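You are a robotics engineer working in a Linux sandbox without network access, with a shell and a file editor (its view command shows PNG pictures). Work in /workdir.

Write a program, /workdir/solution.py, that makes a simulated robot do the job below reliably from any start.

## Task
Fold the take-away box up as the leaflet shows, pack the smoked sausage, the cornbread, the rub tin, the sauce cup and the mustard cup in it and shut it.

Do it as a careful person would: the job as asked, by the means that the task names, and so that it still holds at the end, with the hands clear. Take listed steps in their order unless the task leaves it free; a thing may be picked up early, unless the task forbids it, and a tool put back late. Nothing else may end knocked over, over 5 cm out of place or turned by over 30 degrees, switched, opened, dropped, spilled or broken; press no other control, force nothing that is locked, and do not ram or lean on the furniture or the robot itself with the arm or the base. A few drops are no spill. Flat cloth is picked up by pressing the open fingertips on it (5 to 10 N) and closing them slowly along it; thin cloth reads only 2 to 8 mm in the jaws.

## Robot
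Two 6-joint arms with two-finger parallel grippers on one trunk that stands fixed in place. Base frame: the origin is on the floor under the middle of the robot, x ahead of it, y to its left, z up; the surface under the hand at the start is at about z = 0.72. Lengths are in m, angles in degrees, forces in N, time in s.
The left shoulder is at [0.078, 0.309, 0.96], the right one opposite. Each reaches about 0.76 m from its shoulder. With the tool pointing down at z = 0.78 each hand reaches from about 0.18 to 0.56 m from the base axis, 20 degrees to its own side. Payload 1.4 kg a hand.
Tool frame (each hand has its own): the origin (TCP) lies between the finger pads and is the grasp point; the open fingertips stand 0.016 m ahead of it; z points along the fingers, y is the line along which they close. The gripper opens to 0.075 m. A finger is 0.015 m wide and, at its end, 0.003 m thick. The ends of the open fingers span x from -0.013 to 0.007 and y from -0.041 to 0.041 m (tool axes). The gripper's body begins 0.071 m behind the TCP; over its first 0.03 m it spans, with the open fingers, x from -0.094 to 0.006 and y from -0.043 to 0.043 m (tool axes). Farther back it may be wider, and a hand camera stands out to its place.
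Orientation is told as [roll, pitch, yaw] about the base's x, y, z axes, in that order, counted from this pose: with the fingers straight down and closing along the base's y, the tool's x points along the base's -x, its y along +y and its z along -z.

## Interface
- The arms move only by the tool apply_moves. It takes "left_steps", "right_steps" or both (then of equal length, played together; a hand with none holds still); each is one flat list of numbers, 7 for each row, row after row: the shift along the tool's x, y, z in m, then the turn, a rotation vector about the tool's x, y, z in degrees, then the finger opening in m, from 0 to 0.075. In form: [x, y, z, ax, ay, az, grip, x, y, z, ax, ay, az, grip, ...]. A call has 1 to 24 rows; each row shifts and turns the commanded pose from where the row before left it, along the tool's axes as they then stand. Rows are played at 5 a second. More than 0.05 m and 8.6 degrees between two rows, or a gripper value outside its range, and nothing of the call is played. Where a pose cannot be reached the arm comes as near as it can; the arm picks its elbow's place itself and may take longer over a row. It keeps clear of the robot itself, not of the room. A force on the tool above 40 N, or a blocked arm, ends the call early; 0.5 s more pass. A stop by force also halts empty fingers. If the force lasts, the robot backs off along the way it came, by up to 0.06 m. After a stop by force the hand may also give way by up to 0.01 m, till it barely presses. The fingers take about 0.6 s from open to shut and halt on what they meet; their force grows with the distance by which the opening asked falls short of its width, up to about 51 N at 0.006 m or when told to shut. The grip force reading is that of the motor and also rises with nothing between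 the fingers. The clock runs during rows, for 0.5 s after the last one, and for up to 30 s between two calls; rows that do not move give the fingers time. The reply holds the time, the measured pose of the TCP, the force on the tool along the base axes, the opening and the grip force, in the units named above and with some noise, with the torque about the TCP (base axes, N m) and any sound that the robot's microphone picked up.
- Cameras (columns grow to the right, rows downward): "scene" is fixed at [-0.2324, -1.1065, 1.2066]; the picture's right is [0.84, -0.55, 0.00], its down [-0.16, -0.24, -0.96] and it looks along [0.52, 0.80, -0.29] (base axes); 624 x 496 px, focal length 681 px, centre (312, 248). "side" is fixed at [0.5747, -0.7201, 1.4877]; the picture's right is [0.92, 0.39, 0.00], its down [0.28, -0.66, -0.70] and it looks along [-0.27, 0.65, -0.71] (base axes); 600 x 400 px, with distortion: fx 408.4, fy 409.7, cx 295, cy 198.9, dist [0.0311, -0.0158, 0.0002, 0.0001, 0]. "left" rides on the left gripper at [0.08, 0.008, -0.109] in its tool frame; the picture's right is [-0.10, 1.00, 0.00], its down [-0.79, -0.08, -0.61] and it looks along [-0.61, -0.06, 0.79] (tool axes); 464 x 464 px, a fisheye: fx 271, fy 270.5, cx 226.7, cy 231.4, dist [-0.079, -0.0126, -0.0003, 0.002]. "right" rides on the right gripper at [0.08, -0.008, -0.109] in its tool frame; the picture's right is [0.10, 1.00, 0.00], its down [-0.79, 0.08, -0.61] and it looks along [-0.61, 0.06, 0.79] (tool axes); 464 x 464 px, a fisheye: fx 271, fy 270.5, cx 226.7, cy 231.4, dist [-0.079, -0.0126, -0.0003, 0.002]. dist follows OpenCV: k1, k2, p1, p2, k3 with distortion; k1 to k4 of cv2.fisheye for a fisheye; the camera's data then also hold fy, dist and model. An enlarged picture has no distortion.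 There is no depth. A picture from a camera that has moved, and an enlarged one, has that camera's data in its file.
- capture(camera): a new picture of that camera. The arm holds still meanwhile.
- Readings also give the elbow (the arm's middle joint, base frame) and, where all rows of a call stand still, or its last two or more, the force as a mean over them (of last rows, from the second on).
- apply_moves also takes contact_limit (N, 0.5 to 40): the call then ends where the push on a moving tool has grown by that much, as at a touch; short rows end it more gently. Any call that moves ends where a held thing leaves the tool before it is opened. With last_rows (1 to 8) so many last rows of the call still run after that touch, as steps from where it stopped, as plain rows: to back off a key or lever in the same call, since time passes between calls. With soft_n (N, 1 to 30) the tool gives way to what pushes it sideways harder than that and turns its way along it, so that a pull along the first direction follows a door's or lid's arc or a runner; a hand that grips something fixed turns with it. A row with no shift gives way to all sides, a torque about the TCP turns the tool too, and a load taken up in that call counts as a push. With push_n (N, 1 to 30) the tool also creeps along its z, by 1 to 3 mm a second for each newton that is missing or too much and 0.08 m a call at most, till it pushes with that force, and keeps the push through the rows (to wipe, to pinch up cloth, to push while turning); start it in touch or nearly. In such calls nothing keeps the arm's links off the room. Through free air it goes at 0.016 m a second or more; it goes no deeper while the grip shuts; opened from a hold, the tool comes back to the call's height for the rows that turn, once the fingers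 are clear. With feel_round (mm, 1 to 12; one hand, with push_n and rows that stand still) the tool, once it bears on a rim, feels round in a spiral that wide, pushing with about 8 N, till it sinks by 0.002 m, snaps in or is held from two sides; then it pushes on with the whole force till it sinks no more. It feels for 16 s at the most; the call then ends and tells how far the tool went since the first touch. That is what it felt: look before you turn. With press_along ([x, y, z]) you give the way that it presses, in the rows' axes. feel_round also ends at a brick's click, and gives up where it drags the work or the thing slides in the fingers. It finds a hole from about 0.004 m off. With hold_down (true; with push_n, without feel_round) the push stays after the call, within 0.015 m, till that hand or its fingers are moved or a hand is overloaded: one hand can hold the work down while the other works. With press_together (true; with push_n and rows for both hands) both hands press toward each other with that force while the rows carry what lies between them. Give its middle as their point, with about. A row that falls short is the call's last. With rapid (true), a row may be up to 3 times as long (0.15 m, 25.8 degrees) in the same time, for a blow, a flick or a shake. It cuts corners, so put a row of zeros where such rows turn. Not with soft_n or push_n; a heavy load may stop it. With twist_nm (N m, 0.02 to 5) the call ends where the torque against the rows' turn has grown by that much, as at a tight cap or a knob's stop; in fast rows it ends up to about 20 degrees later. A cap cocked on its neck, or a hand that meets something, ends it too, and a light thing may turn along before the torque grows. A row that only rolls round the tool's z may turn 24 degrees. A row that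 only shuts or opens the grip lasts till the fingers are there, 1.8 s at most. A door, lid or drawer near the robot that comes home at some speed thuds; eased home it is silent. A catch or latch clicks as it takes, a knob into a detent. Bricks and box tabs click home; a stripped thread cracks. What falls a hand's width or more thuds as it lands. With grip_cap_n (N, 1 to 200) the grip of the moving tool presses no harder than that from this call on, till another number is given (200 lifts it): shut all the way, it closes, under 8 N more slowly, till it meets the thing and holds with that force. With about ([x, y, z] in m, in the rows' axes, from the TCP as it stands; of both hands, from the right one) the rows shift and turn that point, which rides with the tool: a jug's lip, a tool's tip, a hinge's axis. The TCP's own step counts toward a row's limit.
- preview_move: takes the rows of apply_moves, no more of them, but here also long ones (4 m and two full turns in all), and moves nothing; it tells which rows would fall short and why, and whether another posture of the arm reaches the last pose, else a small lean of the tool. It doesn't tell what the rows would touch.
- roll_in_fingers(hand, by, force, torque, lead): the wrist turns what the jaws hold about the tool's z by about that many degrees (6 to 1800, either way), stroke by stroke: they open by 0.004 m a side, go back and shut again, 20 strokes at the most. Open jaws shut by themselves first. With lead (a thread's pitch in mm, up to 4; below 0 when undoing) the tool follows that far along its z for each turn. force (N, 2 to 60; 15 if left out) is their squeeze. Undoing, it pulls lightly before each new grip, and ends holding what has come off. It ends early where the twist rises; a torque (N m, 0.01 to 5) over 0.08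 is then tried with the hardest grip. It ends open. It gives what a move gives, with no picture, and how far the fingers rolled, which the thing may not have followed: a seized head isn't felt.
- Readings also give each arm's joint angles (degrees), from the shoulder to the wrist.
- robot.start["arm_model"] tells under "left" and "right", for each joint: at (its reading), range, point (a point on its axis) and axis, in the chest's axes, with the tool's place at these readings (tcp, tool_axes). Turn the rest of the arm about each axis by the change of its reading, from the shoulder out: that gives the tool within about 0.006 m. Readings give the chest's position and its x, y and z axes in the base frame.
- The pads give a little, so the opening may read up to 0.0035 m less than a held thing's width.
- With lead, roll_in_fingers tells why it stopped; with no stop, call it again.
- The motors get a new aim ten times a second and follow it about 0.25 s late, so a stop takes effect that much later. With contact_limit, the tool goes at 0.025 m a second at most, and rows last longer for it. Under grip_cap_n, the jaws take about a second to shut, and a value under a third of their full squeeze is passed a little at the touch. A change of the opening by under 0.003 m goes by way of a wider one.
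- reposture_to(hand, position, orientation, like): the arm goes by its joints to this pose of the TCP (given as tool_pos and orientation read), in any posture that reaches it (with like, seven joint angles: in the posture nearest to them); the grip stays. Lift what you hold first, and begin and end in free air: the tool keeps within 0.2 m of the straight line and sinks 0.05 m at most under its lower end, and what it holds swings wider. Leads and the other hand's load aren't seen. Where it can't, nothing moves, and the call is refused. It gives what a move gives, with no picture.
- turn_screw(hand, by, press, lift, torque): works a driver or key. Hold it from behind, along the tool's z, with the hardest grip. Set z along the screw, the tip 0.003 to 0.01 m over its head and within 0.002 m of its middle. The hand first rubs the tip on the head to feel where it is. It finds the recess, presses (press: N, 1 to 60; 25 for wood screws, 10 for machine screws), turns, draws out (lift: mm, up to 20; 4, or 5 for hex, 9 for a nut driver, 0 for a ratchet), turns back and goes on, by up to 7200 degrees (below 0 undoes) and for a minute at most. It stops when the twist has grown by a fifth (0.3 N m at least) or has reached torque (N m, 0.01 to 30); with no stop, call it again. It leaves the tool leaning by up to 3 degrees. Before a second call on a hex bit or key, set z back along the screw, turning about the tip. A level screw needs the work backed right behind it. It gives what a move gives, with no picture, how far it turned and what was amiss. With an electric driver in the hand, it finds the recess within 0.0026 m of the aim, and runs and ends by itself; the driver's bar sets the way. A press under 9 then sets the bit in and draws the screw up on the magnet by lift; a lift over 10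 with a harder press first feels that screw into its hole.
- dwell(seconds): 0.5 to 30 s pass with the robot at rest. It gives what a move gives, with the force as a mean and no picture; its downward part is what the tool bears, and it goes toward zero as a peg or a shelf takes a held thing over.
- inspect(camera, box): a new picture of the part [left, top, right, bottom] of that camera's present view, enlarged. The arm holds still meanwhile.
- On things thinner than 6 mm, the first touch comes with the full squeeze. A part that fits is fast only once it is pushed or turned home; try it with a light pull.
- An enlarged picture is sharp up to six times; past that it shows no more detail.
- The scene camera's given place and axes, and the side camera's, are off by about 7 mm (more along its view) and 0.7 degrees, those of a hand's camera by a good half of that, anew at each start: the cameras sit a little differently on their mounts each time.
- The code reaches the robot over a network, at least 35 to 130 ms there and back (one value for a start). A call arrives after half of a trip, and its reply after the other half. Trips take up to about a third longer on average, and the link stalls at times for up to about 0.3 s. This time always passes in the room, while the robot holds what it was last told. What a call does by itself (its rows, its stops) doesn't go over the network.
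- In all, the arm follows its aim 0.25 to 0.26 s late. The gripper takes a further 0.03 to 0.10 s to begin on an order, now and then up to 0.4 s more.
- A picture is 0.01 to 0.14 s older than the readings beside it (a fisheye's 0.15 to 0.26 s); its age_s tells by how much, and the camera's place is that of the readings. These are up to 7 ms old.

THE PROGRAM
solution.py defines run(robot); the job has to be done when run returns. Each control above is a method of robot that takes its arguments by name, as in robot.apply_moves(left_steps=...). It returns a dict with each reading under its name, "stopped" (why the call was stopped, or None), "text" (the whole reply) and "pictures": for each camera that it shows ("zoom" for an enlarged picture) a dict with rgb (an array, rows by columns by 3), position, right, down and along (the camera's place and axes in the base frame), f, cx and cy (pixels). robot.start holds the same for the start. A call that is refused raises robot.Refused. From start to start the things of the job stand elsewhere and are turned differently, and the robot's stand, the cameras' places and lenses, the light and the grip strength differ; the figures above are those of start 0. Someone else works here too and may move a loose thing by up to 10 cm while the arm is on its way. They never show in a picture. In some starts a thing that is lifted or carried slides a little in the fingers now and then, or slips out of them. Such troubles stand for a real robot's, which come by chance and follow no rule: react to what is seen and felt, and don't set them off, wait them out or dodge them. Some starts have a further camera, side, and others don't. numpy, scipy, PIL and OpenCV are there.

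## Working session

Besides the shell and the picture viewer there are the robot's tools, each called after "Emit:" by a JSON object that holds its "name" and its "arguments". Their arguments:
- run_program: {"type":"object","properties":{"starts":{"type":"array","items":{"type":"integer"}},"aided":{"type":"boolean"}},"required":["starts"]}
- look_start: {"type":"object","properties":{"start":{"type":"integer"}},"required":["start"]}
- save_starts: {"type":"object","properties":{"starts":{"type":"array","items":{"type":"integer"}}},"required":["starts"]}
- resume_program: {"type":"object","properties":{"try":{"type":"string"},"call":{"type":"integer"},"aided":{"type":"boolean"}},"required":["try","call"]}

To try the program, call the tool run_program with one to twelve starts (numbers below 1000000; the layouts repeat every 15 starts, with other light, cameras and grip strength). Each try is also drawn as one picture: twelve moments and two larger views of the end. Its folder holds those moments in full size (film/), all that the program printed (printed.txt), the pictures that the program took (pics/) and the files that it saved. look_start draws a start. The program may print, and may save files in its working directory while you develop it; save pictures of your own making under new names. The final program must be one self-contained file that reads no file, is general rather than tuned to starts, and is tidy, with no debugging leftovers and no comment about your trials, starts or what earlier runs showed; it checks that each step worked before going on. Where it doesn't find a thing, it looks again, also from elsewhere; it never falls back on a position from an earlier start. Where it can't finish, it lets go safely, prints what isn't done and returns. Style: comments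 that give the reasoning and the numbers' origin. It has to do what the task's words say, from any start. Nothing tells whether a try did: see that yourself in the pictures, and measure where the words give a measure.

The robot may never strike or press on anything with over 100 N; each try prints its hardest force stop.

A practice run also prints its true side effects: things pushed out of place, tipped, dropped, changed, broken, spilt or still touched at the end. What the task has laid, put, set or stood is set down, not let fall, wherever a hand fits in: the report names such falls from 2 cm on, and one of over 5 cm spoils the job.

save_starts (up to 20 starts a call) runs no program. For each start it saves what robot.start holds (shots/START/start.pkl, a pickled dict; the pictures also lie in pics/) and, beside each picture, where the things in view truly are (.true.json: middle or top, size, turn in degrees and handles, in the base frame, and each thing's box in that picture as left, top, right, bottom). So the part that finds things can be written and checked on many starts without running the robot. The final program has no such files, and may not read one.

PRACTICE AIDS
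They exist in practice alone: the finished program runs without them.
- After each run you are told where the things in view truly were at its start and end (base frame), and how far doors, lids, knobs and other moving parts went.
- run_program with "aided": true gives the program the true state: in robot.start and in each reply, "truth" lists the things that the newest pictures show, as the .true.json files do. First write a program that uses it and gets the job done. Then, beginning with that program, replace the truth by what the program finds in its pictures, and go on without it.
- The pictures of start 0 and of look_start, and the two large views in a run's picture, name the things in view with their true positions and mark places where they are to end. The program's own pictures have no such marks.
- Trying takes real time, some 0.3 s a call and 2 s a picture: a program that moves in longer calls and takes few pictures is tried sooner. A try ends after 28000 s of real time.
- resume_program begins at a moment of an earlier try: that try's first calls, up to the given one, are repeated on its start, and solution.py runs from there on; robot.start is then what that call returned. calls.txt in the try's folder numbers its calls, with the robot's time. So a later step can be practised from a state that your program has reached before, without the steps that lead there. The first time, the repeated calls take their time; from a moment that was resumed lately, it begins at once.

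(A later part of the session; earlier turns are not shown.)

```bash
cd /workdir && cat src/job.py
```

```text
# ---------------------------------------------------------------- getting about and looking

ATTITUDES = attitudes()
LEAN = np.degrees(np.arccos(np.clip(-ATTITUDES[:, 2, 2], -1, 1)))
# The angles at which a crease may be found; the others go from 0 to 100.
SPAN = {'side': (0, 125), 'front ear': (-48, 100), 'back ear': (-48, 100), 'wing': (0, 115), 'back': (0, 92), 'lid': (-12, 92)}
SURE = 12


class Bench:
    """The two arms, and what is known of the box and the things round it."""

    def __init__(self, robot):
        self.rig = Rig(robot)
        self.sight = Sight(self.rig.arms)
        self.B = np.eye(4)
        self.angles = {name: 0.0 for name in PANELS if name != 'floor'}
        self.fixed, self.bare, self.rough = [], None, False
        self.goods, self.stowed = {}, set()

    def card(self, without=(), **angles):
        return slabs(self.B, {**self.angles, **angles}, without)

    def hinge(self, name, **angles):
        """Frame of a crease: origin on it, x along the parent panel outward, z the parent's inner normal, y along it."""
        parent, point, out, _ = PANELS[name]
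        return self.B @ unfold({**self.angles, **angles})[parent] @ pose([*point, CARD / 2], turn(2, np.arctan2(out[1], out[0])))

    def inland(self, p):
        """How far inside the bare table these points lie."""
        cells = np.clip(np.rint((p[..., :2] - GRID[0, 0, :2]) / CELL).astype(int), 0, np.array(self.bare.shape) - 1)
        return self.bare[cells[..., 0], cells[..., 1]]

    def home(self, arm):
        return ik(pose([0.3, -0.36 * arm.s, 0.95], DOWN), arm.s)[0]

    def obstacles(self):
        return self.card() + self.fixed + [GOODS[name].cuboid(T) for name, T in self.goods.items()]

    def travel(self, arm, goal, grip=None):
        other = self.rig.other(arm)
        way = route(arm, goal, self.obstacles(), balls(other.qd, other.s, other.grip))
        if way is None:
            raise Trouble('no free way for the %s arm' % arm.side)
        for q in way:
            arm.swing(q, grip=grip)
        self.rig.run()

    def bring(self, *plans):
        """Takes the arms to the first poses of their plans; an arm without one makes way if it has to."""
        rig = self.rig
        rig.run()
        if rig.adrift:
            self.resync()
        things = self.obstacles()
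        now = {arm: balls(arm.qd, arm.s, arm.grip) for arm in rig.arms}
        goal, grips = {plan.arm: plan.q[0] for plan in plans}, {plan.arm: plan.grip for plan in plans}
        for arm in rig.arms:
            if arm not in goal and arm_gap(now[arm], plans[0].C).min() < 0.05:
                goal[arm] = self.home(arm)
        for order in ([*goal], [*goal][::-1]):
            where, ways = dict(now), []
            for arm in order:
                there = balls(goal[arm], arm.s, grips.get(arm, arm.grip))
                ways.append(route(arm, goal[arm], things, where[rig.other(arm)]) if arm_gap(there, where[rig.other(arm)]) > 0.01 else None)
                where[arm] = there
                if ways[-1] is None:
                    break
            else:
                for arm, way in zip(order, ways):
                    for q in way:
                        arm.swing(q, grip=grips.get(arm))
                    rig.run()
                return
        for arm in sorted(rig.arms, key=lambda arm: -arm.aim[2, 3]):
            self.travel(arm, self.home(arm))
        for plan in plans:
            self.travel(plan.arm, plan.q[0], plan.grip)

    def recover(self):
        """After a step that went wrong: both hands let go and rise, and their commands are set anew."""
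        rig = self.rig
        for arm in rig.arms:
            arm.rows, arm.qd, arm.push = [], arm.q, np.zeros(3)
            arm.stay(3, grip=min(arm.width + 0.03, OPEN) if arm.width > 0.001 else 0)
            T = arm.T
            rises = [pose(h * UP + d * unit([0.06, -0.3 * arm.s, T[2, 3]] - T[:3, 3])) @ T for h in (max(0.85 - T[2, 3], 0.01), 0.05) for d in (0, 0.03, 0.07)]
            arm.line(next((U for U in rises if ik(U, arm.s)[1] > 0.03), T), v=0.1)
        try:
            rig.run(grip_cap_n=200)
        except Trouble:
            pass
        self.resync()

    def resync(self):
        for arm in self.rig.arms:
            self.rig.sync(arm, [pose(h * UP) @ fk(arm.qs, arm.s) for h in (0.005, 0.02, 0.04)] + [fk(self.home(arm), arm.s)])
        self.rig.adrift = False

    def shot(self, arm):
        self.rig.rest()
        return arm, arm.qs, View(self.rig.call('capture', camera=arm.side)['pictures'][arm.side], None)

    def believe(self, x, P):
        self.sight.x, self.sight.P, self.B = x, P, box_pose(x[12:])
        for arm in self.rig.arms:
            off = x[self.sight.joints(arm)]
            arm.qd, arm.off = arm.qd + off - arm.off, off

    def adopt(self, match):
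        self.believe(match.x, match.P)
        self.angles = {name: angle * (abs(angle) > 3) for name, angle in match.angles.items()}

    def fit(self, shot, without=(), place=None, **guess):
        """Creases that have been folded creep and get knocked, so their angles are fitted along with the box's pose."""
        angles = {**self.angles, **guess}
        spreads = {name: 7 if name in guess else 2 * bool(angle) for name, angle in angles.items()}
        if angles['back']:
            spreads['lid'] = max(spreads['lid'], 4)
        return self.sight.weigh(shot, angles, spreads, without, place)

    def locate(self, shot, without=(), reaches=(0.02, 0.045, 0.07)):
        """The best match of the box in a picture, sought farther and farther from where it was. A true one mostly scores
        over 25 with four marks in five found; a false one seldom reaches 10."""
        best, rng = self.fit(shot, without), np.random.default_rng(0)
        for reach in reaches:
            if best.score > 20 and best.share > 0.7:
                break
            places = self.sight.x[12:] + rng.normal(size=(int(reach ** 2 * 1e4) + 3, 3)) * [reach, reach, 4 * reach]
            found = max((self.fit(shot, without, place) for place in places), key=lambda match: match.score)
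            if found.score > max(best.score + 5, SURE):
                best = found
        return best

    def look(self, arm):
        """Sets the box's pose right for this hand, in the middle of a step."""
        self.sight.loosen(0.002, 0.6)
        before, match = self.B, self.locate(self.shot(arm), reaches=(0.02, 0.045))
        if match.score > SURE:
            self.adopt(match)
        if match.score < -3 or norm(self.B[:3, 3] - before[:3, 3]) > 0.025:
            raise Trouble('the box is not where it was')

    def vantage(self, name, eyes):
        """Points a hand at a panel from where it shows well, and from another side than the earlier eyes. Returns the arm."""
        target = apply(self.B @ unfold(self.angles)[name], [*np.mean(PANELS[name][3], 0), 0])
        T, plans = np.concatenate([tip_at(target, ATTITUDES[LEAN < 40][::5], [0, 0, d]) for d in (0.15, 0.2)]), []
        for arm in self.rig.arms:
            ways = unit(apply(T, MOUNTS[arm.s][:3, 3]) - target)
            alike = np.max([np.clip(ways @ unit(eye - target), 0, 1) ** 6 for eye in eyes] + [0 * ways[:, 0]], 0)
            for plan in options(arm, T[:, None], OPEN, 4 * alike + 0.5 * (np.arange(len(T)) >= len(T) / 2), [self.card()], self.fixed, 10):
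                marks = Marks(apply(inv(self.B) @ plan.T[0], MOUNTS[arm.s][:3, 3]), self.angles)
                plan.cost += 2 - 0.2 * min((marks.panel == name).sum(), 10) + 2 * effort(plan)
                plans.append(plan)
        if not plans:
            raise Trouble('no hand gets to look at the ' + name)
        plan = alone(plans)[1]
        self.bring(plan)
        return plan.arm

    def watch(self, target, distance, eyes=(), side=UP):
        """Points a hand at a spot from about that side, and not from where the earlier eyes were. Returns the arm."""
        T, plans = np.concatenate([tip_at(target, ATTITUDES[::3], [0, 0, d]) for d in (distance, distance + 0.07)]), []
        for arm in self.rig.arms:
            ways = unit(apply(T, MOUNTS[arm.s][:3, 3]) - target)
            alike = np.max([np.clip(ways @ unit(eye - target), 0, 1) ** 20 for eye in eyes] + [0 * ways[:, 0]], 0)
            cost = 3 * alike + 8 * (1 - ways @ unit(side)) + 0.5 * (np.arange(len(T)) >= len(T) / 2)
            plans += options(arm, T[:, None], OPEN, cost, [self.card()], self.fixed, 60)
        for plan in plans:
            plan.cost += 3 * effort(plan)
        if alone(plans)[0] > 20:
            raise Trouble('no hand gets to look at %s' % target.round(2))
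        plan = alone(plans)[1]
        self.bring(plan)
        return plan.arm

    def measure(self, arm, name, unsure=()):
        """Finds the box, and the angle that a crease has kept by trying it all over its span. Where the arm's picture
        leaves that open, or no arm is given, a hand goes to look from elsewhere."""
        low, high = SPAN.get(name.rstrip('+-'), (0, 100))
        grid, eyes, found = np.arange(low, high + 1.0), [], False
        belief = 1.5 * np.exp(-((grid - self.angles.get(name, 0)) / 15) ** 2)
        for _ in range(4):
            arm = self.vantage(name, eyes) if eyes or not arm else arm
            self.sight.loosen(0.002, 0.6)
            shot = self.shot(arm)
            eyes.append(self.sight.camera(*shot[:2])[:3, 3])
            match = self.locate(shot, [name, *unsure])
            if match.score < SURE:
                continue
            found = True
            if name == 'floor':
                return self.adopt(match)
            self.believe(match.x, self.sight.P)
            fits = [self.fit(shot, unsure, **{name: angle}) for angle in grid[::12]]
            scores = np.max([f.score - 0.5 * (grid - f.angles[name]) ** 2 / (f.spreads[name] ** 2 + 7) for f in fits], 0)
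            belief += np.maximum(scores, scores.max() - 12)
            angle = grid[belief.argmax()]
            self.adopt(min(fits, key=lambda f: abs(f.angles[name] - angle) - f.score / 2))
            self.angles[name] = angle * (abs(angle) > 3)
            if belief.max() - belief[np.abs(grid - angle) > 9].max() > 3:
                return
        if not found:
            raise Trouble('the box is not to be seen')

    def lookout(self, arm, inward, height=1.05):
        """A pose high over the table, turned that many degrees toward the other arm."""
        R = RZ(inward * arm.s)
        return pose(np.array([0.06, -0.3 * arm.s, height]) + 0.3 * R[:, 0], R @ RY(-12) @ DOWN)

    def survey(self):
        """Finds the cameras' mounts, the blank, the joints' offsets and what else stands on the table."""
        rig, sight = self.rig, self.sight
        shots = [(arm, arm.qs, View(rig.robot.start['pictures'][arm.side], None)) for arm in rig.arms]
        for arm in rig.arms:
            rig.sync(arm, [self.lookout(arm, a, h) for h in (1.05, 1.0) for a in (-28, -10, 10)])
        for rounds in (((-28, 38), (38, -28)), ((0, 12), (-50, 55))):
            for turns in rounds:
                for arm, inward in zip(rig.arms, turns):
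                    arm.swing(ik(self.lookout(arm, inward), arm.s)[0])
                shots += [self.shot(arm) for arm in rig.arms]
            for arm in rig.arms:
                mounts = [find_mount(view, arm.s, arm.width) for by, _, view in shots if by is arm]
                sight.mounts[arm.s] = max(mounts, key=lambda mount: mount[1])[0]
            fits = [(self.fit(shot, place=place), shot) for shot in shots[2:] for place in spot_blank(self.posed(shot))]
            match, first = max(fits, key=lambda fit: fit[0].score)
            if match.score > 30:
                break
        if match.score < SURE:
            raise Trouble('the blank is not to be seen')
        self.adopt(match)
        for shot in shots[::-1]:
            match = self.fit(shot)
            if shot is not first and match.score > SURE:
                self.adopt(match)
        views = [self.posed(shot) for shot in shots]
        self.fixed, self.bare = map_table(views)
        for name in GOODS:
            agree, T = max((found for view in views for found in sightings(view, name)), key=lambda found: found[0], default=(0, None))
            if agree > 0.6:
                self.goods[name] = T

    def posed(self, shot):
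        arm, qs, view = shot
        view.T = self.sight.camera(arm, qs)
        return view


# ---------------------------------------------------------------- folding

REACH = {'side': 0.053, 'inner': 0.0507, 'wing': 0.045, 'flap': 0.046}
NOTHING = (np.inf,)
GOOD = 3.0
PIN = 13
CREASE = 0.004
TWISTED = 35
TUCK = {'front ear': 146, 'back ear': 154}


class Folder(Bench):
    def holds(self, arm, spots, card, widths=(OPEN,)):
        """Ways to pin the flat card with the fingertips."""
        R = (self.B[:3, :3] @ RZ(np.arange(0, 360, 15))[:, None] @ RY([0, 15, -15, 30, -30, 45, -45]) @ DOWN).reshape(-1, 3, 3)
        p = apply(self.B, [[[*spot, h] for h in (0.085, CARD)] for spot in spots])
        T = tip_at(p[:, None], R[None, :, None]).reshape(-1, 2, 4, 4)
        cost = np.tile(0.5 * (1 - R[:, 2, 2] ** 2), len(spots)) + np.repeat(short(self.inland(p[:, 1]), 0.04, 0.055), len(R))
        return [plan for width in widths for plan in
                options(arm, T, width, cost + 3 * (OPEN - width), [[], card], self.fixed, 700, self.B, [0 * UP, -PIN * UP])]

    def with_hold(self, plans, spots, card, widths=(OPEN,)):
        """The best of these plans for one arm together with a way for the other to pin the box, on one of the spots."""
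        if not plans:
            return NOTHING
        other = self.rig.other(plans[0].arm)
        if self.rough:
            # A hand pins well up to 0.5 m from its arm's column.
            return (alone(plans)[0] + short(0.58 - norm(apply(self.B, np.c_[spots, np.zeros(len(spots))]) - [0.06, -0.3 * other.s, TABLE]).min(), 0, 0.08),)
        return pair(plans, self.holds(other, spots, card, widths))

    def press(self, plan):
        self.look(plan.arm)
        T = self.B @ plan.T[1]
        plan.arm.line(pose(0.01 * UP) @ T).line(T, v=0.04).stay(2, push=-3 * UP, at=TIP).stay(3, push=-PIN * UP)

    def check_pinned(self, arm):
        if apply(arm.T, TIP)[2] > TABLE + 0.012 or arm.force[2] < 0.4 * -arm.push[2]:
            raise Trouble('the %s hand does not pin the card' % arm.side)

    def lift(self, plan):
        plan.arm.stay(2, push=np.zeros(3)).line(self.B @ plan.T[0])
        self.rig.run()

    def plan_pinch(self, name, roll=36):
        H, r = self.hinge(name), REACH[name.rstrip('+-')]
        # The inner fingertip's place and the jaws' opening: over the panel, down, rolled, and at the end of the fold.
        inside, widths = r + 0.007 - OPEN, np.array([OPEN, OPEN, 0.05, 0.015])
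        ways, costs = [], []
        for along in (0, -0.03, 0.03):
            bare = short(self.inland(apply(H, [inside + OPEN, along, 0])), 0.002, 0.012)
            spots = apply(H, [[inside, along, 0.07], [inside, along, 0], [inside, along, 0], [inside if name == 'inner' else -r, along, 0]])
< truncated lines 303-472 >
...ds for."""
            for a, T in zip(angles, at(angles)):
                push = share * self.side_push(name, a, first)
                arm.line(T, n=1, push=arm.most(arm.qd, push, TIP))
                hold.arm.stay(1, push=-PIN * UP - 0.5 * push * [1, 1, 0])
            self.rig.run()
            slid = (apply(hold.arm.T, TIP) - pinned) * [1, 1, 0]
            A = np.arange(20, 181.0)
            tips, tip = apply(inv(H) @ at(A), TIP), apply(inv(H), apply(arm.T, TIP) - slid)
            felt = np.interp(np.arctan2(tip[2], tip[0]) % (2 * np.pi), np.arctan2(tips[:, 2], tips[:, 0]) % (2 * np.pi), A)
            self.note('aim %d felt %.0f r %.0f slid %.0f' % (angles[-1], felt, norm(tip[::2]) * 1e3, norm(slid) * 1e3), arm)
            if norm(slid) > 0.015 or not 0.02 < norm(tip[::2]) < 0.066:
                raise Trouble('the %s does not follow the finger' % name)
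            return felt

        arm.line(at([first])[0], n=2, push=-2.5 * H[:3, 0], at=TIP)
        hold.arm.stay(2)
        aim, felt = end, push_to(np.linspace(first, end, 3 + int((end - first) / 11))[1:])
        # Past 137 degrees the wall's ears meet the flat end walls, and give way only by and by.
        for _ in range(4):
            aim = min(aim + np.clip(end - felt - 3, -4, 10), 185)
            felt = push_to([aim] * 8)
        A = np.linspace(aim, kept - 12, 6)[1:]
        for a, T in zip(A, at(A)):
            arm.line(T, n=1, push=self.side_push(name, a, kept) * np.clip((a - kept) / 60, 0, 0.6))
        hold.arm.stay(3, push=-PIN * UP)
        arm.shift(0.06 * UP + 0.01 * H[:3, 0])
        self.rig.run()
        self.lift(hold)
        self.angles[name] = kept
        ears = [ear + name[-1] for ear in TUCK]
        self.measure(arm, name, ears)
        for ear in ears:
            self.measure(arm, ear, [other for other in ears if other != ear])

    def wall_grips(self, name, y=0.0):
        """Tool poses that grip a standing side wall from above, 18 mm deep, leaning along it."""
        H = self.hinge(name) @ pose([0, 0, 0], RY(-self.angles[name]))
        R = (H[:3, :3] @ RZ([0, 15, -15, 30, -30, 45, -45])[:, None] @ RY(-90) @ RZ([90, -90])).reshape(-1, 3, 3)
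        return tip_at(apply(H, [0.033, 0, 0]) + y * self.B[:3, 1], R)

    def plan_drag(self, goal):
        """A standing wall is a handle; a flat blank is slid with two fingertips."""
        D, ways, plans = goal @ inv(self.B), [], []
        for name in ('side+', 'side-'):
            if self.angles[name] > 60:
                ways.append((self.wall_grips(name), 0.04, [name], 0 * UP))
        if not ways:
            R = (RZ(np.arange(0, 360, 15))[:, None] @ RY([0, 15, -15, 30, -30]) @ DOWN).reshape(-1, 3, 3)
            spots = [p for p in apply(self.B, [(x, y, CARD) for x in (0, 0.05, -0.05) for y in (0, 0.08, 0.2)]) if self.inland(np.array([p, apply(D, p)])).min() > 0.045]
            ways = [(tip_at(p, R), OPEN, list(PANELS), -PIN * UP) for p in spots]
        for T, width, held, push in ways:
            T = np.stack([pose(0.07 * UP) @ T, T, D @ T, pose(0.07 * UP) @ D @ T], 1)
            plans += [p for arm in self.rig.arms for p in options(arm, T, width, 1 - T[:, 0, 2, 2] ** 2, [[], self.card(held), [], []],
                                                                   self.fixed, 8, self.B, [0 * UP, push, push, 0 * UP])]
        return alone(plans)

    def drag(self, goal, plan):
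        """Takes the box to the pose goal on the table."""
        arm = plan.arm
        self.bring(plan)
        if plan.grip == OPEN:
            self.press(plan)
            self.rig.run()
            before, end = arm.T, goal @ plan.T[1]
            # The card slides on the wood at about 0.45 of the push.
            arm.stay(2, push=PIN * (0.45 * unit(end[:3, 3] - before[:3, 3]) - UP)).line(end, v=0.06, w=12).stay(3, push=-PIN * UP)
            self.rig.run()
        else:
            self.look(arm)
            arm.line(self.B @ plan.T[1], v=0.1)
            self.rig.settle(arm)
            before = arm.T
            arm.stay(1, grip=0.0).line(pose(0.002 * UP) @ goal @ plan.T[1], v=0.08, w=15)
            self.rig.settle(arm)
        self.note('slid', arm)
        B = arm.T @ inv(before) @ self.B
        self.believe(np.r_[self.sight.x[:12], B[:2, 3], np.arctan2(B[1, 0], B[0, 0])], self.sight.P)
        arm.stay(2, grip=plan.grip, push=0 * UP).shift(0.07 * UP)
        self.sight.loosen(0.01, 3)
        self.measure(arm, 'floor')

    def ear_grip(self, name, lean, flip):
        """The ear's crease, and the tool's pose on the ear in that frame."""
        side = PANELS[name][0]
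        H = self.hinge(name, **{side: np.clip(self.angles[side] + 2, 70, 87)})
        up = np.sign(H[2, 1])
        return H, tip_at(np.array([0.036, 0.006 * up, 0]), RZ(lean) @ RX(90 * up) @ RZ(flip))

    def ear_spots(self, name):
        return [(0, -np.sign(PANELS[name][2][1]) * d) for d in (0.0, 0.03, 0.06, 0.12, 0.17) if d < 0.1 or not self.angles['front']]

    def plan_ear(self, name):
        """The wrist hasn't the travel for every twist, so an ear that stands back may be straightened first."""
        leans, flips = np.tile([0, 12, -12, 24, -24], 2), np.repeat([0, 180], 5)
        H, G = self.ear_grip(name, leans, flips)
        first, card = self.angles[name], [self.card([name])] * 7
        spots = self.ear_spots(name)
        first = max(first, 10) if self.rough else first
        twists = {arm: [] for arm in self.rig.arms}
        # How far the jaws are ahead of the ear as they close, where the twist ends, and what that choice costs.
        for lead, end, toll in ((20, 115, 0), (35, 115, 0.4), (35, 95, 0.8), (20, 75, 1.5))[:3 + (first < 0)]:
            T = H @ pose([0, 0, 0], RY(-np.linspace(first + lead, end, 6))) @ G[:, None]
            T = np.concatenate([pose(0.05 * UP) @ T[:, :1], T], 1)
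            for arm in self.rig.arms:
                for twist in options(arm, T, np.r_[0.04, 0.04, [0.003] * 5], toll + (leans / 40) ** 2, card, self.fixed, frame=self.B):
                    twist.choice = leans[twist.index], flips[twist.index], lead, end
                    twists[arm].append(twist)
        return min((self.with_hold(plans, spots, card[0]) for plans in twists.values()), key=lambda b: b[0])

    def fold_ear(self, name, twist, hold):
        """Grips an ear from above and twists it round its crease; a push would tip the side wall in instead."""
        arm, (*choice, lead, end) = twist.arm, twist.choice
        self.bring(hold, twist)
        self.press(hold)
        self.look(arm)
        (H, G), first = self.ear_grip(name, *choice), self.angles[name]
        at = lambda a: H @ pose([0, 0, 0], RY(-a)) @ G
        arm.line(tip_at(apply(at(first + 5), TIP), at(first + lead)[:3, :3]), v=0.1)
        self.rig.settle(arm)
        self.note('ready', arm, hold.arm)
        arm.line(at(first + lead), n=3, grip=0.0).stay(1)
        for a in np.linspace(first + lead, end, int((end - first) / 8))[1:]:
            arm.line(at(a), n=1)
        self.rig.run()
        self.note('twisted', arm)
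        self.rig.call('dwell', seconds=2)
        kept = 0.55 * (end - 8) + 0.3 * min(first, 0)
        for a in np.linspace(end, kept, 9)[1:]:
            arm.line(at(a), n=1)
        arm.stay(1, grip=0.025).shift(0.05 * UP)
        self.rig.run()
        self.lift(hold)
        self.angles[name] = kept
        self.measure(arm, name)

    def tuck_poses(self, name, R, angles):
        """Tool poses (one row of them for each orientation R, in the ear's crease frame) and openings at which one finger
        has pushed the ear round to these angles, 42 mm from its crease, while the other backs the side wall."""
        H, a = self.hinge(name), rad(angles)
        x = 0.042 * np.cos(a) + 0.0075 + CARD / 2 * np.sin(a)
        z = 0.042 * np.sin(a) - CARD / 2 * np.cos(a) - 0.006 * np.clip(3 * np.cos(a), 0, 1)
        widths = np.where(angles < 90, 0.045, z + CARD / 2)
        return H @ tip_at(np.c_[x, 0 * a + 0.006 * np.sign(H[2, 1]), z - widths / 2], R[:, None]), widths

    def plan_tuck(self, name):
        up = np.sign(self.hinge(name)[2, 1])
        leans = np.array([(along, across) for along in (0, 15, -15, 30, -30) for across in (0, 10, -10)])
        R = np.concatenate([RZ(leans[:, 0]) @ RY(twist) @ RX(90 * up + leans[:, 1]) @ RZ(flip) for flip in (0, 180) for twist in (0, 20, -20)])
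        T, widths = self.tuck_poses(name, R, np.linspace(max(self.angles[name], TWISTED) - 25, TUCK[name[:-1]], 5))
        T, card = np.concatenate([pose(0.05 * UP) @ T[:, :1], T], 1), self.card([name, PANELS[name][0]])
        cost = np.tile(((leans / [40, 15]) ** 2).sum(1), 6) + np.tile(np.repeat([0, 0.7, 0.7], len(leans)), 2)
        best = NOTHING
        for arm in self.rig.arms:
            tucks = options(arm, T, np.r_[widths[0], widths], cost, [card] * 6, self.fixed, frame=self.B)
            for tuck in tucks:
                tuck.choice = R[tuck.index]
            best = min(best, self.with_hold(tucks, self.ear_spots(name), self.card()), key=lambda b: b[0])
        return best

    def tuck_ear(self, name, tuck, hold):
        """Pushes a creased ear on and closes the jaws over it and its wall, so that it stays square."""
        arm, end = tuck.arm, TUCK[name[:-1]]
        self.bring(hold, tuck)
        self.press(hold)
        self.look(arm)
        first, kept = self.angles[name], 0.6 * (end - 8)
        end += 1.5 * np.clip(kept - first, 0, 6) * (first > kept - 12)
        angles = np.r_[np.linspace(first - 25, end, int((end - first) / 10) + 4), np.linspace(end, kept - 15, 6)]
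        (T,), widths = self.tuck_poses(name, tuck.choice[None], angles)
        arm.line(T[0], v=0.1)
        self.rig.settle(arm)
        for U, width in zip(T[1:-6], widths[1:]):
            arm.line(U, n=1, grip=width)
        self.rig.run()
        self.note('tucked', arm)
        self.rig.call('dwell', seconds=4)
        for U, width in zip(T[-5:], widths[-5:]):
            arm.line(U, n=1, grip=width)
        arm.shift(0.05 * UP)
        self.rig.run()
        self.lift(hold)
        self.angles[name] = kept
        self.measure(arm, name)

    def curl(self, R, slant):
        """The stroke that rolls the front wall over: for each orientation R the tool's poses, and the openings, pushes and
        angles. Till near the end the hand slants back by so many degrees, which leaves room for the other one."""
        chain = ('front', 'top', 'inner')
        first = [self.angles[n] for n in chain]
        # Angles of the three creases; the tip's distance from the inner crease (mm); the push (N) and its slope below level.
        knots = np.array([[*first, 38, 2.5, -10], [*np.maximum(first, [18, 27, 22]), 38, 4, -5], [45, 42, 22, 33, 3.2, 12], [80, 44, 22, 28, 4, 25],
                          [90, 60, 24, 26, 6, 60], [90, 85, 28, 26, 7, 95], [90, 90, 48, 32, 7, 125], [90, 90, 68, 42, 7, 135]])
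        states = np.array([np.interp(np.arange(0, len(knots) - 0.9, 1 / 3), np.arange(len(knots)), k) for k in knots.T]).T
        ahead, T, widths, forces = self.B[:3, 1], [], [], []
        for i, (*bends, r, force, slope) in enumerate(states):
            back = rv(rad(slant) * np.interp(sum(bends), [200, 250], [1, 0]) * self.B[:3, 0])
            lead = self.sweep(self.hinge('inner', **dict(zip(chain, bends))), back @ R, REACH['inner'], [bends[2]],
                              overlap=REACH['inner'] - r / 1000, thick=0.0015)[:, 0]
            tip, across = apply(inv(self.B), apply(lead[0], TIP)), back @ ahead
            widths.append(min((tip[1] + np.interp(sum(bends), [210, 245], [0.122, 0.105])) / (across @ ahead), OPEN) if sum(bends) > 170 else np.interp(sum(bends), [65, 170], [0, 0.068]))
            T.append(pose(-across * (widths[-1] / 2 + 0.0015)) @ lead)
            forces.append(force * (ahead * np.cos(rad(slope)) - UP * np.sin(rad(slope))))
        return np.stack(T, 1), np.array(widths), forces, states

    def plan_front(self):
        leans = np.array([0, 12, -12, 24, -24, 36, -36])
        R = np.concatenate([self.B[:3, :3] @ RY(leans) @ RZ(flip) @ DOWN for flip in (0, 180)])
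        card, best = [self.card(('front', 'top', 'inner'))] * 10, NOTHING
        for arm in self.rig.arms:
            strokes = []
            for slant in (14, 28):
                T, widths, forces, _ = self.curl(R, slant)
                ready = pose(-0.008 * self.B[:3, 1]) @ T[:, :1]
                ways = np.concatenate([pose(0.07 * UP) @ ready, ready, T[:, ::3]], 1)
                for stroke in options(arm, ways, np.r_[0, 0, widths[::3]], np.tile((leans / 40) ** 2, 2) + slant / 60, card, self.fixed,
                                      40, self.B, [0 * UP] * 2 + forces[::3]):
                    stroke.choice = self.B[:3, :3].T @ R[stroke.index], slant
                    strokes.append(stroke)
            spots = [(x, y) for x in (0, 0.03, -0.03) for y in (0.035, 0.06)]
            best = min(best, self.with_hold(strokes, spots, card[0], (OPEN, 0.03)), key=lambda b: b[0])
        return best

    def roll_front(self, stroke, hold):
        """One stroke of one fingertip curls the front wall up and the inner wall over; the other finger then backs the
        front wall while the jaws squeeze the inner wall home."""
        arm = stroke.arm
        self.bring(hold, stroke)
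        self.press(hold)
        self.look(arm)
        (T,), widths, forces, states = self.curl((self.B[:3, :3] @ stroke.choice[0])[None], stroke.choice[1])
        ahead = self.B[:3, 1]
        ready = pose(-0.008 * ahead) @ T[0]
        self.approach(arm, ready)
        self.rig.run()
        self.note('ready', arm, hold.arm)
        arm.line(T[0], n=2, push=2.5 * ahead)
        for i in range(1, len(T)):
            arm.line(T[i], n=1, grip=widths[i], push=forces[i])
            if i % 3 == 0:
                self.rig.run(); self.note('%s %s' % (states[i].round(), (self.B[:3, :3].T @ arm.push).round(1)), arm)
        tips = apply(inv(self.B), apply(T[-1], TIP))
        at = lambda roll, z=0.011: tip_at(apply(self.B, [tips[0], -0.0855, z]), rv(rad(roll) * self.B[:3, 0]) @ T[-1][:3, :3])
        arm.line(at(0), n=4, grip=0.004, push=0 * UP)
        self.rig.run(grip_cap_n=20); self.note('closing', arm); snap(self, (0, -.07, .04), .09)
        for cap, roll, push in ((20, 4, 0), (20, 0, 0), (20, 0, 10), (8, 0, 14), (40, 5, 0), (40, -4, 0), (40, 5, 0), (15, 0, 20)):
            arm.line(at(roll), n=3, push=-push * UP).stay(2)
            self.rig.run(grip_cap_n=cap); click = self.rig.robot.heard[:]; self.note('cap %d roll %d push %d' % (cap, roll, push), arm)
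            if click: break
        snap(self, (0, -.07, .04), .09)
        self.rig.call('dwell', seconds=2); self.note('held', arm)
        arm.stay(3, push=np.zeros(3)).stay(1, grip=0.035).shift(0.07 * UP)
        self.rig.run(grip_cap_n=200)
        self.lift(hold)
        self.measure(arm, 'inner')
```

```bash
cd /workdir && cat src/late.py; sed -n 1,12p runs/078_start20/log.txt; grep -n "gripped" runs/07[0-7]*/log.txt runs/06[6-9]*/log.txt | head -20
```

```text
# ---------------------------------------------------------------- the lid

LID = 0.168
MEET = 148
HORN, GAPE = (38, 14), 0.009


class Closer(Folder):
    def with_grip(self, plans, card):
        """The best of these plans together with a way for the other hand to hold the box by a side wall."""
        if not plans:
            return NOTHING
        other, grips = self.rig.other(plans[0].arm), []
        for name in ('side+', 'side-'):
            for y in (0.01, -0.02, -0.045, -0.06):
                T = self.wall_grips(name, y)
                T = np.stack([T @ pose([0, 0, -0.06]), T], 1)
                grips += options(other, T, 0.03, 0.5 * (1 - T[:, 0, 2, 2] ** 2) + 5 * (0.01 - y), [card(name)] * 2, self.fixed, 14, self.B)
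        return pair(plans, grips)

    def take_hold(self, hold):
        self.look(hold.arm)
        hold.arm.line(self.B @ hold.T[1], v=0.1)
        self.rig.settle(hold.arm)
        hold.arm.stay(1, grip=0.0).stay(2, push=-7 * UP, at=TIP)
        self.rig.run()
        self.note('hold', hold.arm)
        if not 0.001 < hold.arm.width < 0.006:
            raise Trouble('the %s hand has missed the side wall' % hold.arm.side)

    def let_go(self, hold):
        hold.arm.stay(2, push=0 * UP).stay(1, grip=0.02).line(self.B @ hold.T[0])
        self.rig.run()

    def flap_poses(self, R, backs):
        """Tool poses that hold the flap while back wall and lid turn up together by these angles."""
        flap = np.array([self.B @ unfold({**self.angles, 'back': back})['flap'] for back in backs])
        return flap @ tip_at(np.array([0, 0.33, CARD / 2]), R)[..., None, :, :]

    def plan_raise(self):
        R = (RZ([0, 15, -15, 30, -30, 45, -45])[:, None] @ RX(90) @ RZ([0, 180])).reshape(-1, 3, 3)
        best = NOTHING
        for end, toll in ((88, 0), (76, 1.2)):
            backs = np.linspace(self.angles['back'], end, 5)
            T = self.flap_poses(R, backs)
            T = np.concatenate([T[:, :1] @ pose([0, 0, -0.06]), T], 1)
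            card = [self.card(['flap'], back=a) for a in backs[[0, *range(5)]]]
            for arm in self.rig.arms:
                lifts = options(arm, T, np.r_[0.04, 0.04, [0.003] * 4], toll + 1 - R[:, 1, 2] ** 2, card, self.fixed, frame=self.B)
                for lift in lifts:
                    lift.choice = R[lift.index], end
                best = min(best, self.with_grip(lifts, lambda name: self.card([name], back=end)), key=lambda b: b[0])
        return best

    def raise_lid(self, lift, hold):
        """Lifts the lid by its flap till the back wall stands, and holds it there while the crease sets."""
        arm, (R, end) = lift.arm, lift.choice
        self.bring(hold, lift)
        self.take_hold(hold)
        self.look(arm)
        backs = np.linspace(self.angles['back'], end, 22)
        T = self.flap_poses(R, backs)
        arm.line(T[0], v=0.1)
        self.rig.settle(arm)
        arm.stay(1, grip=0.0)
        self.rig.run()
        if not 0.001 < arm.width < 0.007:
            raise Trouble('the %s hand has missed the flap' % arm.side)
        for U in T[1:]:
            arm.line(U, n=1)
        self.rig.run()
        snap(self, (0, .1, .1), .2); self.note('raised', arm, hold.arm)
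        self.rig.call('dwell', seconds=6)
        kept = 0.55 * (end - 8)
        for U in T[backs > kept][-2::-1]:
            arm.line(U, n=1)
        arm.stay(1, grip=0.04).shift(-0.05 * arm.aim[:3, 2])
        self.rig.run()
        self.let_go(hold)
        self.angles.update(back=kept)
        snap(self, (0, .1, .1), .2)
        self.measure(arm, 'back')

    def lid_states(self, totals):
        """The two creases on their way to making these angles together: the back wall goes first, till it meets the sides."""
        back, lid = self.angles['back'], self.angles['lid']
        backs = np.minimum(back + 0.9 * (totals - back - lid), 90)
        return [dict(back=back, lid=total - back) for total, back in zip(totals, backs)]

    def lid_stroke(self, R, totals):
        """The shut fingers push back wall and lid up and over, leaning back from the other hand toward the end. For the
        angles that the two creases make together: the tool's poses for each orientation R (box frame)."""
        T = []
        for total, state in zip(totals, self.lid_states(totals)):
            tilted = self.B[:3, :3] @ RX(-np.interp(total, [115, 150], [18, 28]))
            overlap = np.interp(total, [45, 90, 150], [0.04, 0.034, 0.05])
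            T.append(self.sweep(self.hinge('lid', **state), tilted @ R, LID, [state['lid']], overlap=overlap, thick=0.003)[:, 0])
        return np.stack(T, 1)

    def horn_pose(self, R, lean, y=-0.084):
        """The tool's pose, and the point of it, where the outer fingertip stands on the front wall's top, the hand leaning away."""
        at = TIP - np.multiply.outer(np.sign(R[..., 1, 1]) * (GAPE / 2 + 0.002), [0, 1, 0])
        return self.B @ tip_at(np.array([0, y, 0.0565]), RX(lean) @ R, at), at

    def feel_wall(self, arm, R):
        """Where the front wall's middle is for this hand, found by shutting the jaws lightly on its top."""
        T = self.B @ tip_at(np.array([0, -0.084, 0.045]), RX(HORN[1]) @ R)
        arm.line(T @ pose([0, 0, -0.035]), grip=0.03)
        self.rig.settle(arm)
        arm.line(T, v=0.06)
        self.rig.run()
        arm.stay(1, grip=0.0).stay(1)
        self.rig.run(grip_cap_n=12)
        self.note('felt', arm)
        y, width = apply(inv(self.B) @ arm.T, TIP - 0.0055 * UP)[1], arm.width
        arm.stay(1, grip=0.024).line(T @ pose([0, 0, -0.03]), v=0.08)
        self.rig.run(grip_cap_n=200)
        if not 0.007 < width < 0.017:
            raise Trouble('the %s hand has missed the front wall' % arm.side)
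        return y

    def plan_shut(self):
        leans, spins = np.array([(lean, spin) for lean in (0, 12, -12, 24, -24, 36, -36) for spin in (0, 180, 12, 192, -12, 168)]).T
        R, first = RY(leans) @ RZ(spins) @ DOWN, self.angles['back'] + self.angles['lid']
        totals = np.r_[first, 80, 115, MEET, 168, 180]
        T = self.lid_stroke(R, totals)
        ready = pose(0.02 * self.B[:3, 1]) @ T[:, :1]
        T = np.concatenate([ready @ pose([0, 0, -0.1]), ready, T], 1)
        card = [self.card(['lid', 'flap', 'back'], **state) for state in self.lid_states(totals[[0, 0, *range(6)]])]
        low, high = (self.horn_pose(R, lean)[0] for lean in HORN)
        horns, cost, best = np.stack([pose(0.06 * UP) @ low, low, high], 1), (leans / 40) ** 2 + 0.7 * (spins % 180 > 0), NOTHING
        shutting = [self.card(['top', 'front', 'inner'])] * 3
        for arm in self.rig.arms:
            strokes = options(arm, T, 0.0, cost, card, self.fixed, 12, self.B)
            guides = options(self.rig.other(arm), horns, GAPE, cost + (leans / 30) ** 2, shutting, self.fixed, 20, self.B, [0 * UP, -PIN * UP, -PIN * UP])
            for plan in strokes + guides:
                plan.choice = R[plan.index]
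            best = min(best, pair(strokes, guides), key=lambda b: b[0])
        return best

    def shut_lid(self, stroke, guide):
        """One hand takes the lid over. The other pins the box by the front wall's top, and its inner finger pushes the flap
        back and guides it in like a shoehorn. The flap then springs against the wall, and that keeps the lid shut."""
        arm, horn, first = stroke.arm, guide.arm, self.angles['back'] + self.angles['lid'] - 2
        self.bring(guide, stroke)
        self.look(horn)
        y = self.feel_wall(horn, guide.choice) + 0.0005
        T, at = self.horn_pose(guide.choice, HORN[0], y)
        horn.line(pose(0.015 * UP) @ T, grip=GAPE)
        self.approach(horn, T)
        horn.stay(2, push=-3 * UP, at=at).stay(3, push=-PIN * UP)
        self.rig.run(); self.note('pinned', horn)
        if abs(apply(horn.T, at)[2] - T[2, 3] - (T[:3, :3] @ at)[2] + 0.003) > 0.008:
            raise Trouble('the %s hand has missed the front wall' % horn.side)
        self.look(arm)

        def play(totals, pushes, leans=(), inward=0):
            for U, total, push in zip(self.lid_stroke(stroke.choice[None], totals)[0], totals, np.broadcast_to(pushes, len(totals))):
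                arm.line(U, n=1, push=push * self.B[:3, :3] @ RX(total) @ UP, at=TIP)
            for lean, push in zip(leans, np.broadcast_to(inward, len(leans))):
                horn.line(self.horn_pose(guide.choice, lean, y)[0], n=1, push=push * self.B[:3, 1] - PIN * UP)
            self.rig.run()
            tip = apply(inv(self.B) @ arm.T, TIP)
            reached = 180 - np.degrees(np.arctan2(tip[2] - 0.057, 0.089 - tip[1]))
            snap(self, (0, -.04, .08), .1); self.note('%.0f>%.0f' % (totals[-1], reached), arm, horn)
            return reached

        T, behind = self.lid_stroke(stroke.choice[None], np.array([first]))[0, 0], pose(0.02 * self.B[:3, 1])
        arm.line(behind @ T @ pose([0, 0, -0.1])).stay(2).line(behind @ T, v=0.1).line(T, v=0.05)
        play(np.linspace(first, 115, 20)[1:], 1)
        play(np.linspace(115, MEET, 16)[1:], 1.5)
        play(np.full(14, MEET), 1.5, np.linspace(*HORN, 14), np.linspace(0, 1.5, 14))
        reached, push = play(np.linspace(MEET, 165, 16), np.linspace(1.5, 3, 16)), 3
        while reached < 168 and push < (12 if reached > 159 else 7):
            push += 1.5
            reached = play(np.full(4, 168), push)
        horn.stay(3, push=0 * UP).shift(0.012 * UP - 0.01 * self.B[:3, 1], v=0.03).shift(0.02 * UP - 0.04 * self.B[:3, 1]).shift(0.06 * UP)
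        if reached < 166.5:
            arm.stay(3, push=0 * UP)
            self.rig.run()
            raise Trouble('the flap has not gone in')
        self.rig.run()
        push = min(push, 3)
        reached = play(np.linspace(min(reached, 180), 180, 8), push)
        while reached < 179 and push < 14:
            push += 1.5
            reached = play(np.full(4, 180), push)
        self.rig.call('dwell', seconds=8)
        arm.stay(3, push=0 * UP).shift(0.1 * UP, v=0.05)
        snap(self, (0, 0, .05), .13); self.note('eased', arm)
        self.angles.update(back=90, lid=90, flap=90)
        self.rig.call('dwell', seconds=3)
        self.review_lid()

    def review_lid(self):
        """A lid that hasn't caught springs open by 30 degrees or more, and then the goods show from the front."""
        eyes = []
        for _ in range(3):
            shot = self.shot(self.watch(apply(self.B, [0, -0.03, 0.05]), 0.2, eyes, -self.B[:3, 1] + UP))
            eyes.append(self.sight.camera(*shot[:2])[:3, 3])
            self.sight.loosen(0.005, 1.5)
            self.angles.update(back=89, lid=91, flap=88)
            match = self.locate(shot, reaches=(0.02,))
            inside = [name for name in GOODS for agree, T in sightings(self.posed(shot), name) if agree > 0.4 and norm(T[:2, 3] - self.B[:2, 3]) < 0.13]
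            self.note('lid look %.0f %.2f %s' % (match.score, match.share, inside))
            if inside:
                break
            if match.score > SURE and match.angles['back'] + match.angles['lid'] > 170:
                return self.adopt(match)
        self.angles.update(back=60, lid=50, flap=70)
        for i, name in enumerate(('back', 'lid', 'flap')):
            self.measure(None, name, ['lid', 'flap', 'wing+', 'wing-'][i:])
== packing the goods
PLAN shut 1.0 ['r', 'l']
PACK smoked sausage 3.1 inf
694 t1324 touch l 68,-315,12/43,-361,12 e 1,-1,-0 F 2,-0,10 w52 g0 |  
698 t1328 gripped smoked sausage l 65,-321,14/49,-352,14 e 2,1,-3 F 1,-1,2 w35 g0 |  
TROUBLE the hand has missed the smoked sausage
PACK smoked sausage 3.1 inf
711 t1348 touch l 55,-326,12/26,-369,12 e 2,-1,0 F 2,-1,10 w52 g0 |  
715 t1353 gripped smoked sausage l 49,-333,17/29,-362,17 e 0,-0,-1 F 1,-0,1 w35 g0 |  
TROUBLE the hand has missed the smoked sausage
PACK smoked sausage 3.1 inf
728 t1372 touch l 50,-325,11/20,-368,12 e 2,-1,-0 F 2,-1,9 w52 g0 |  
runs/077_start20/log.txt:35:695 t1326 gripped smoked sausage l 60,-327,12/49,-348,13 e -0,-0,-1 F 0,0,3 w24 g16 |  
```

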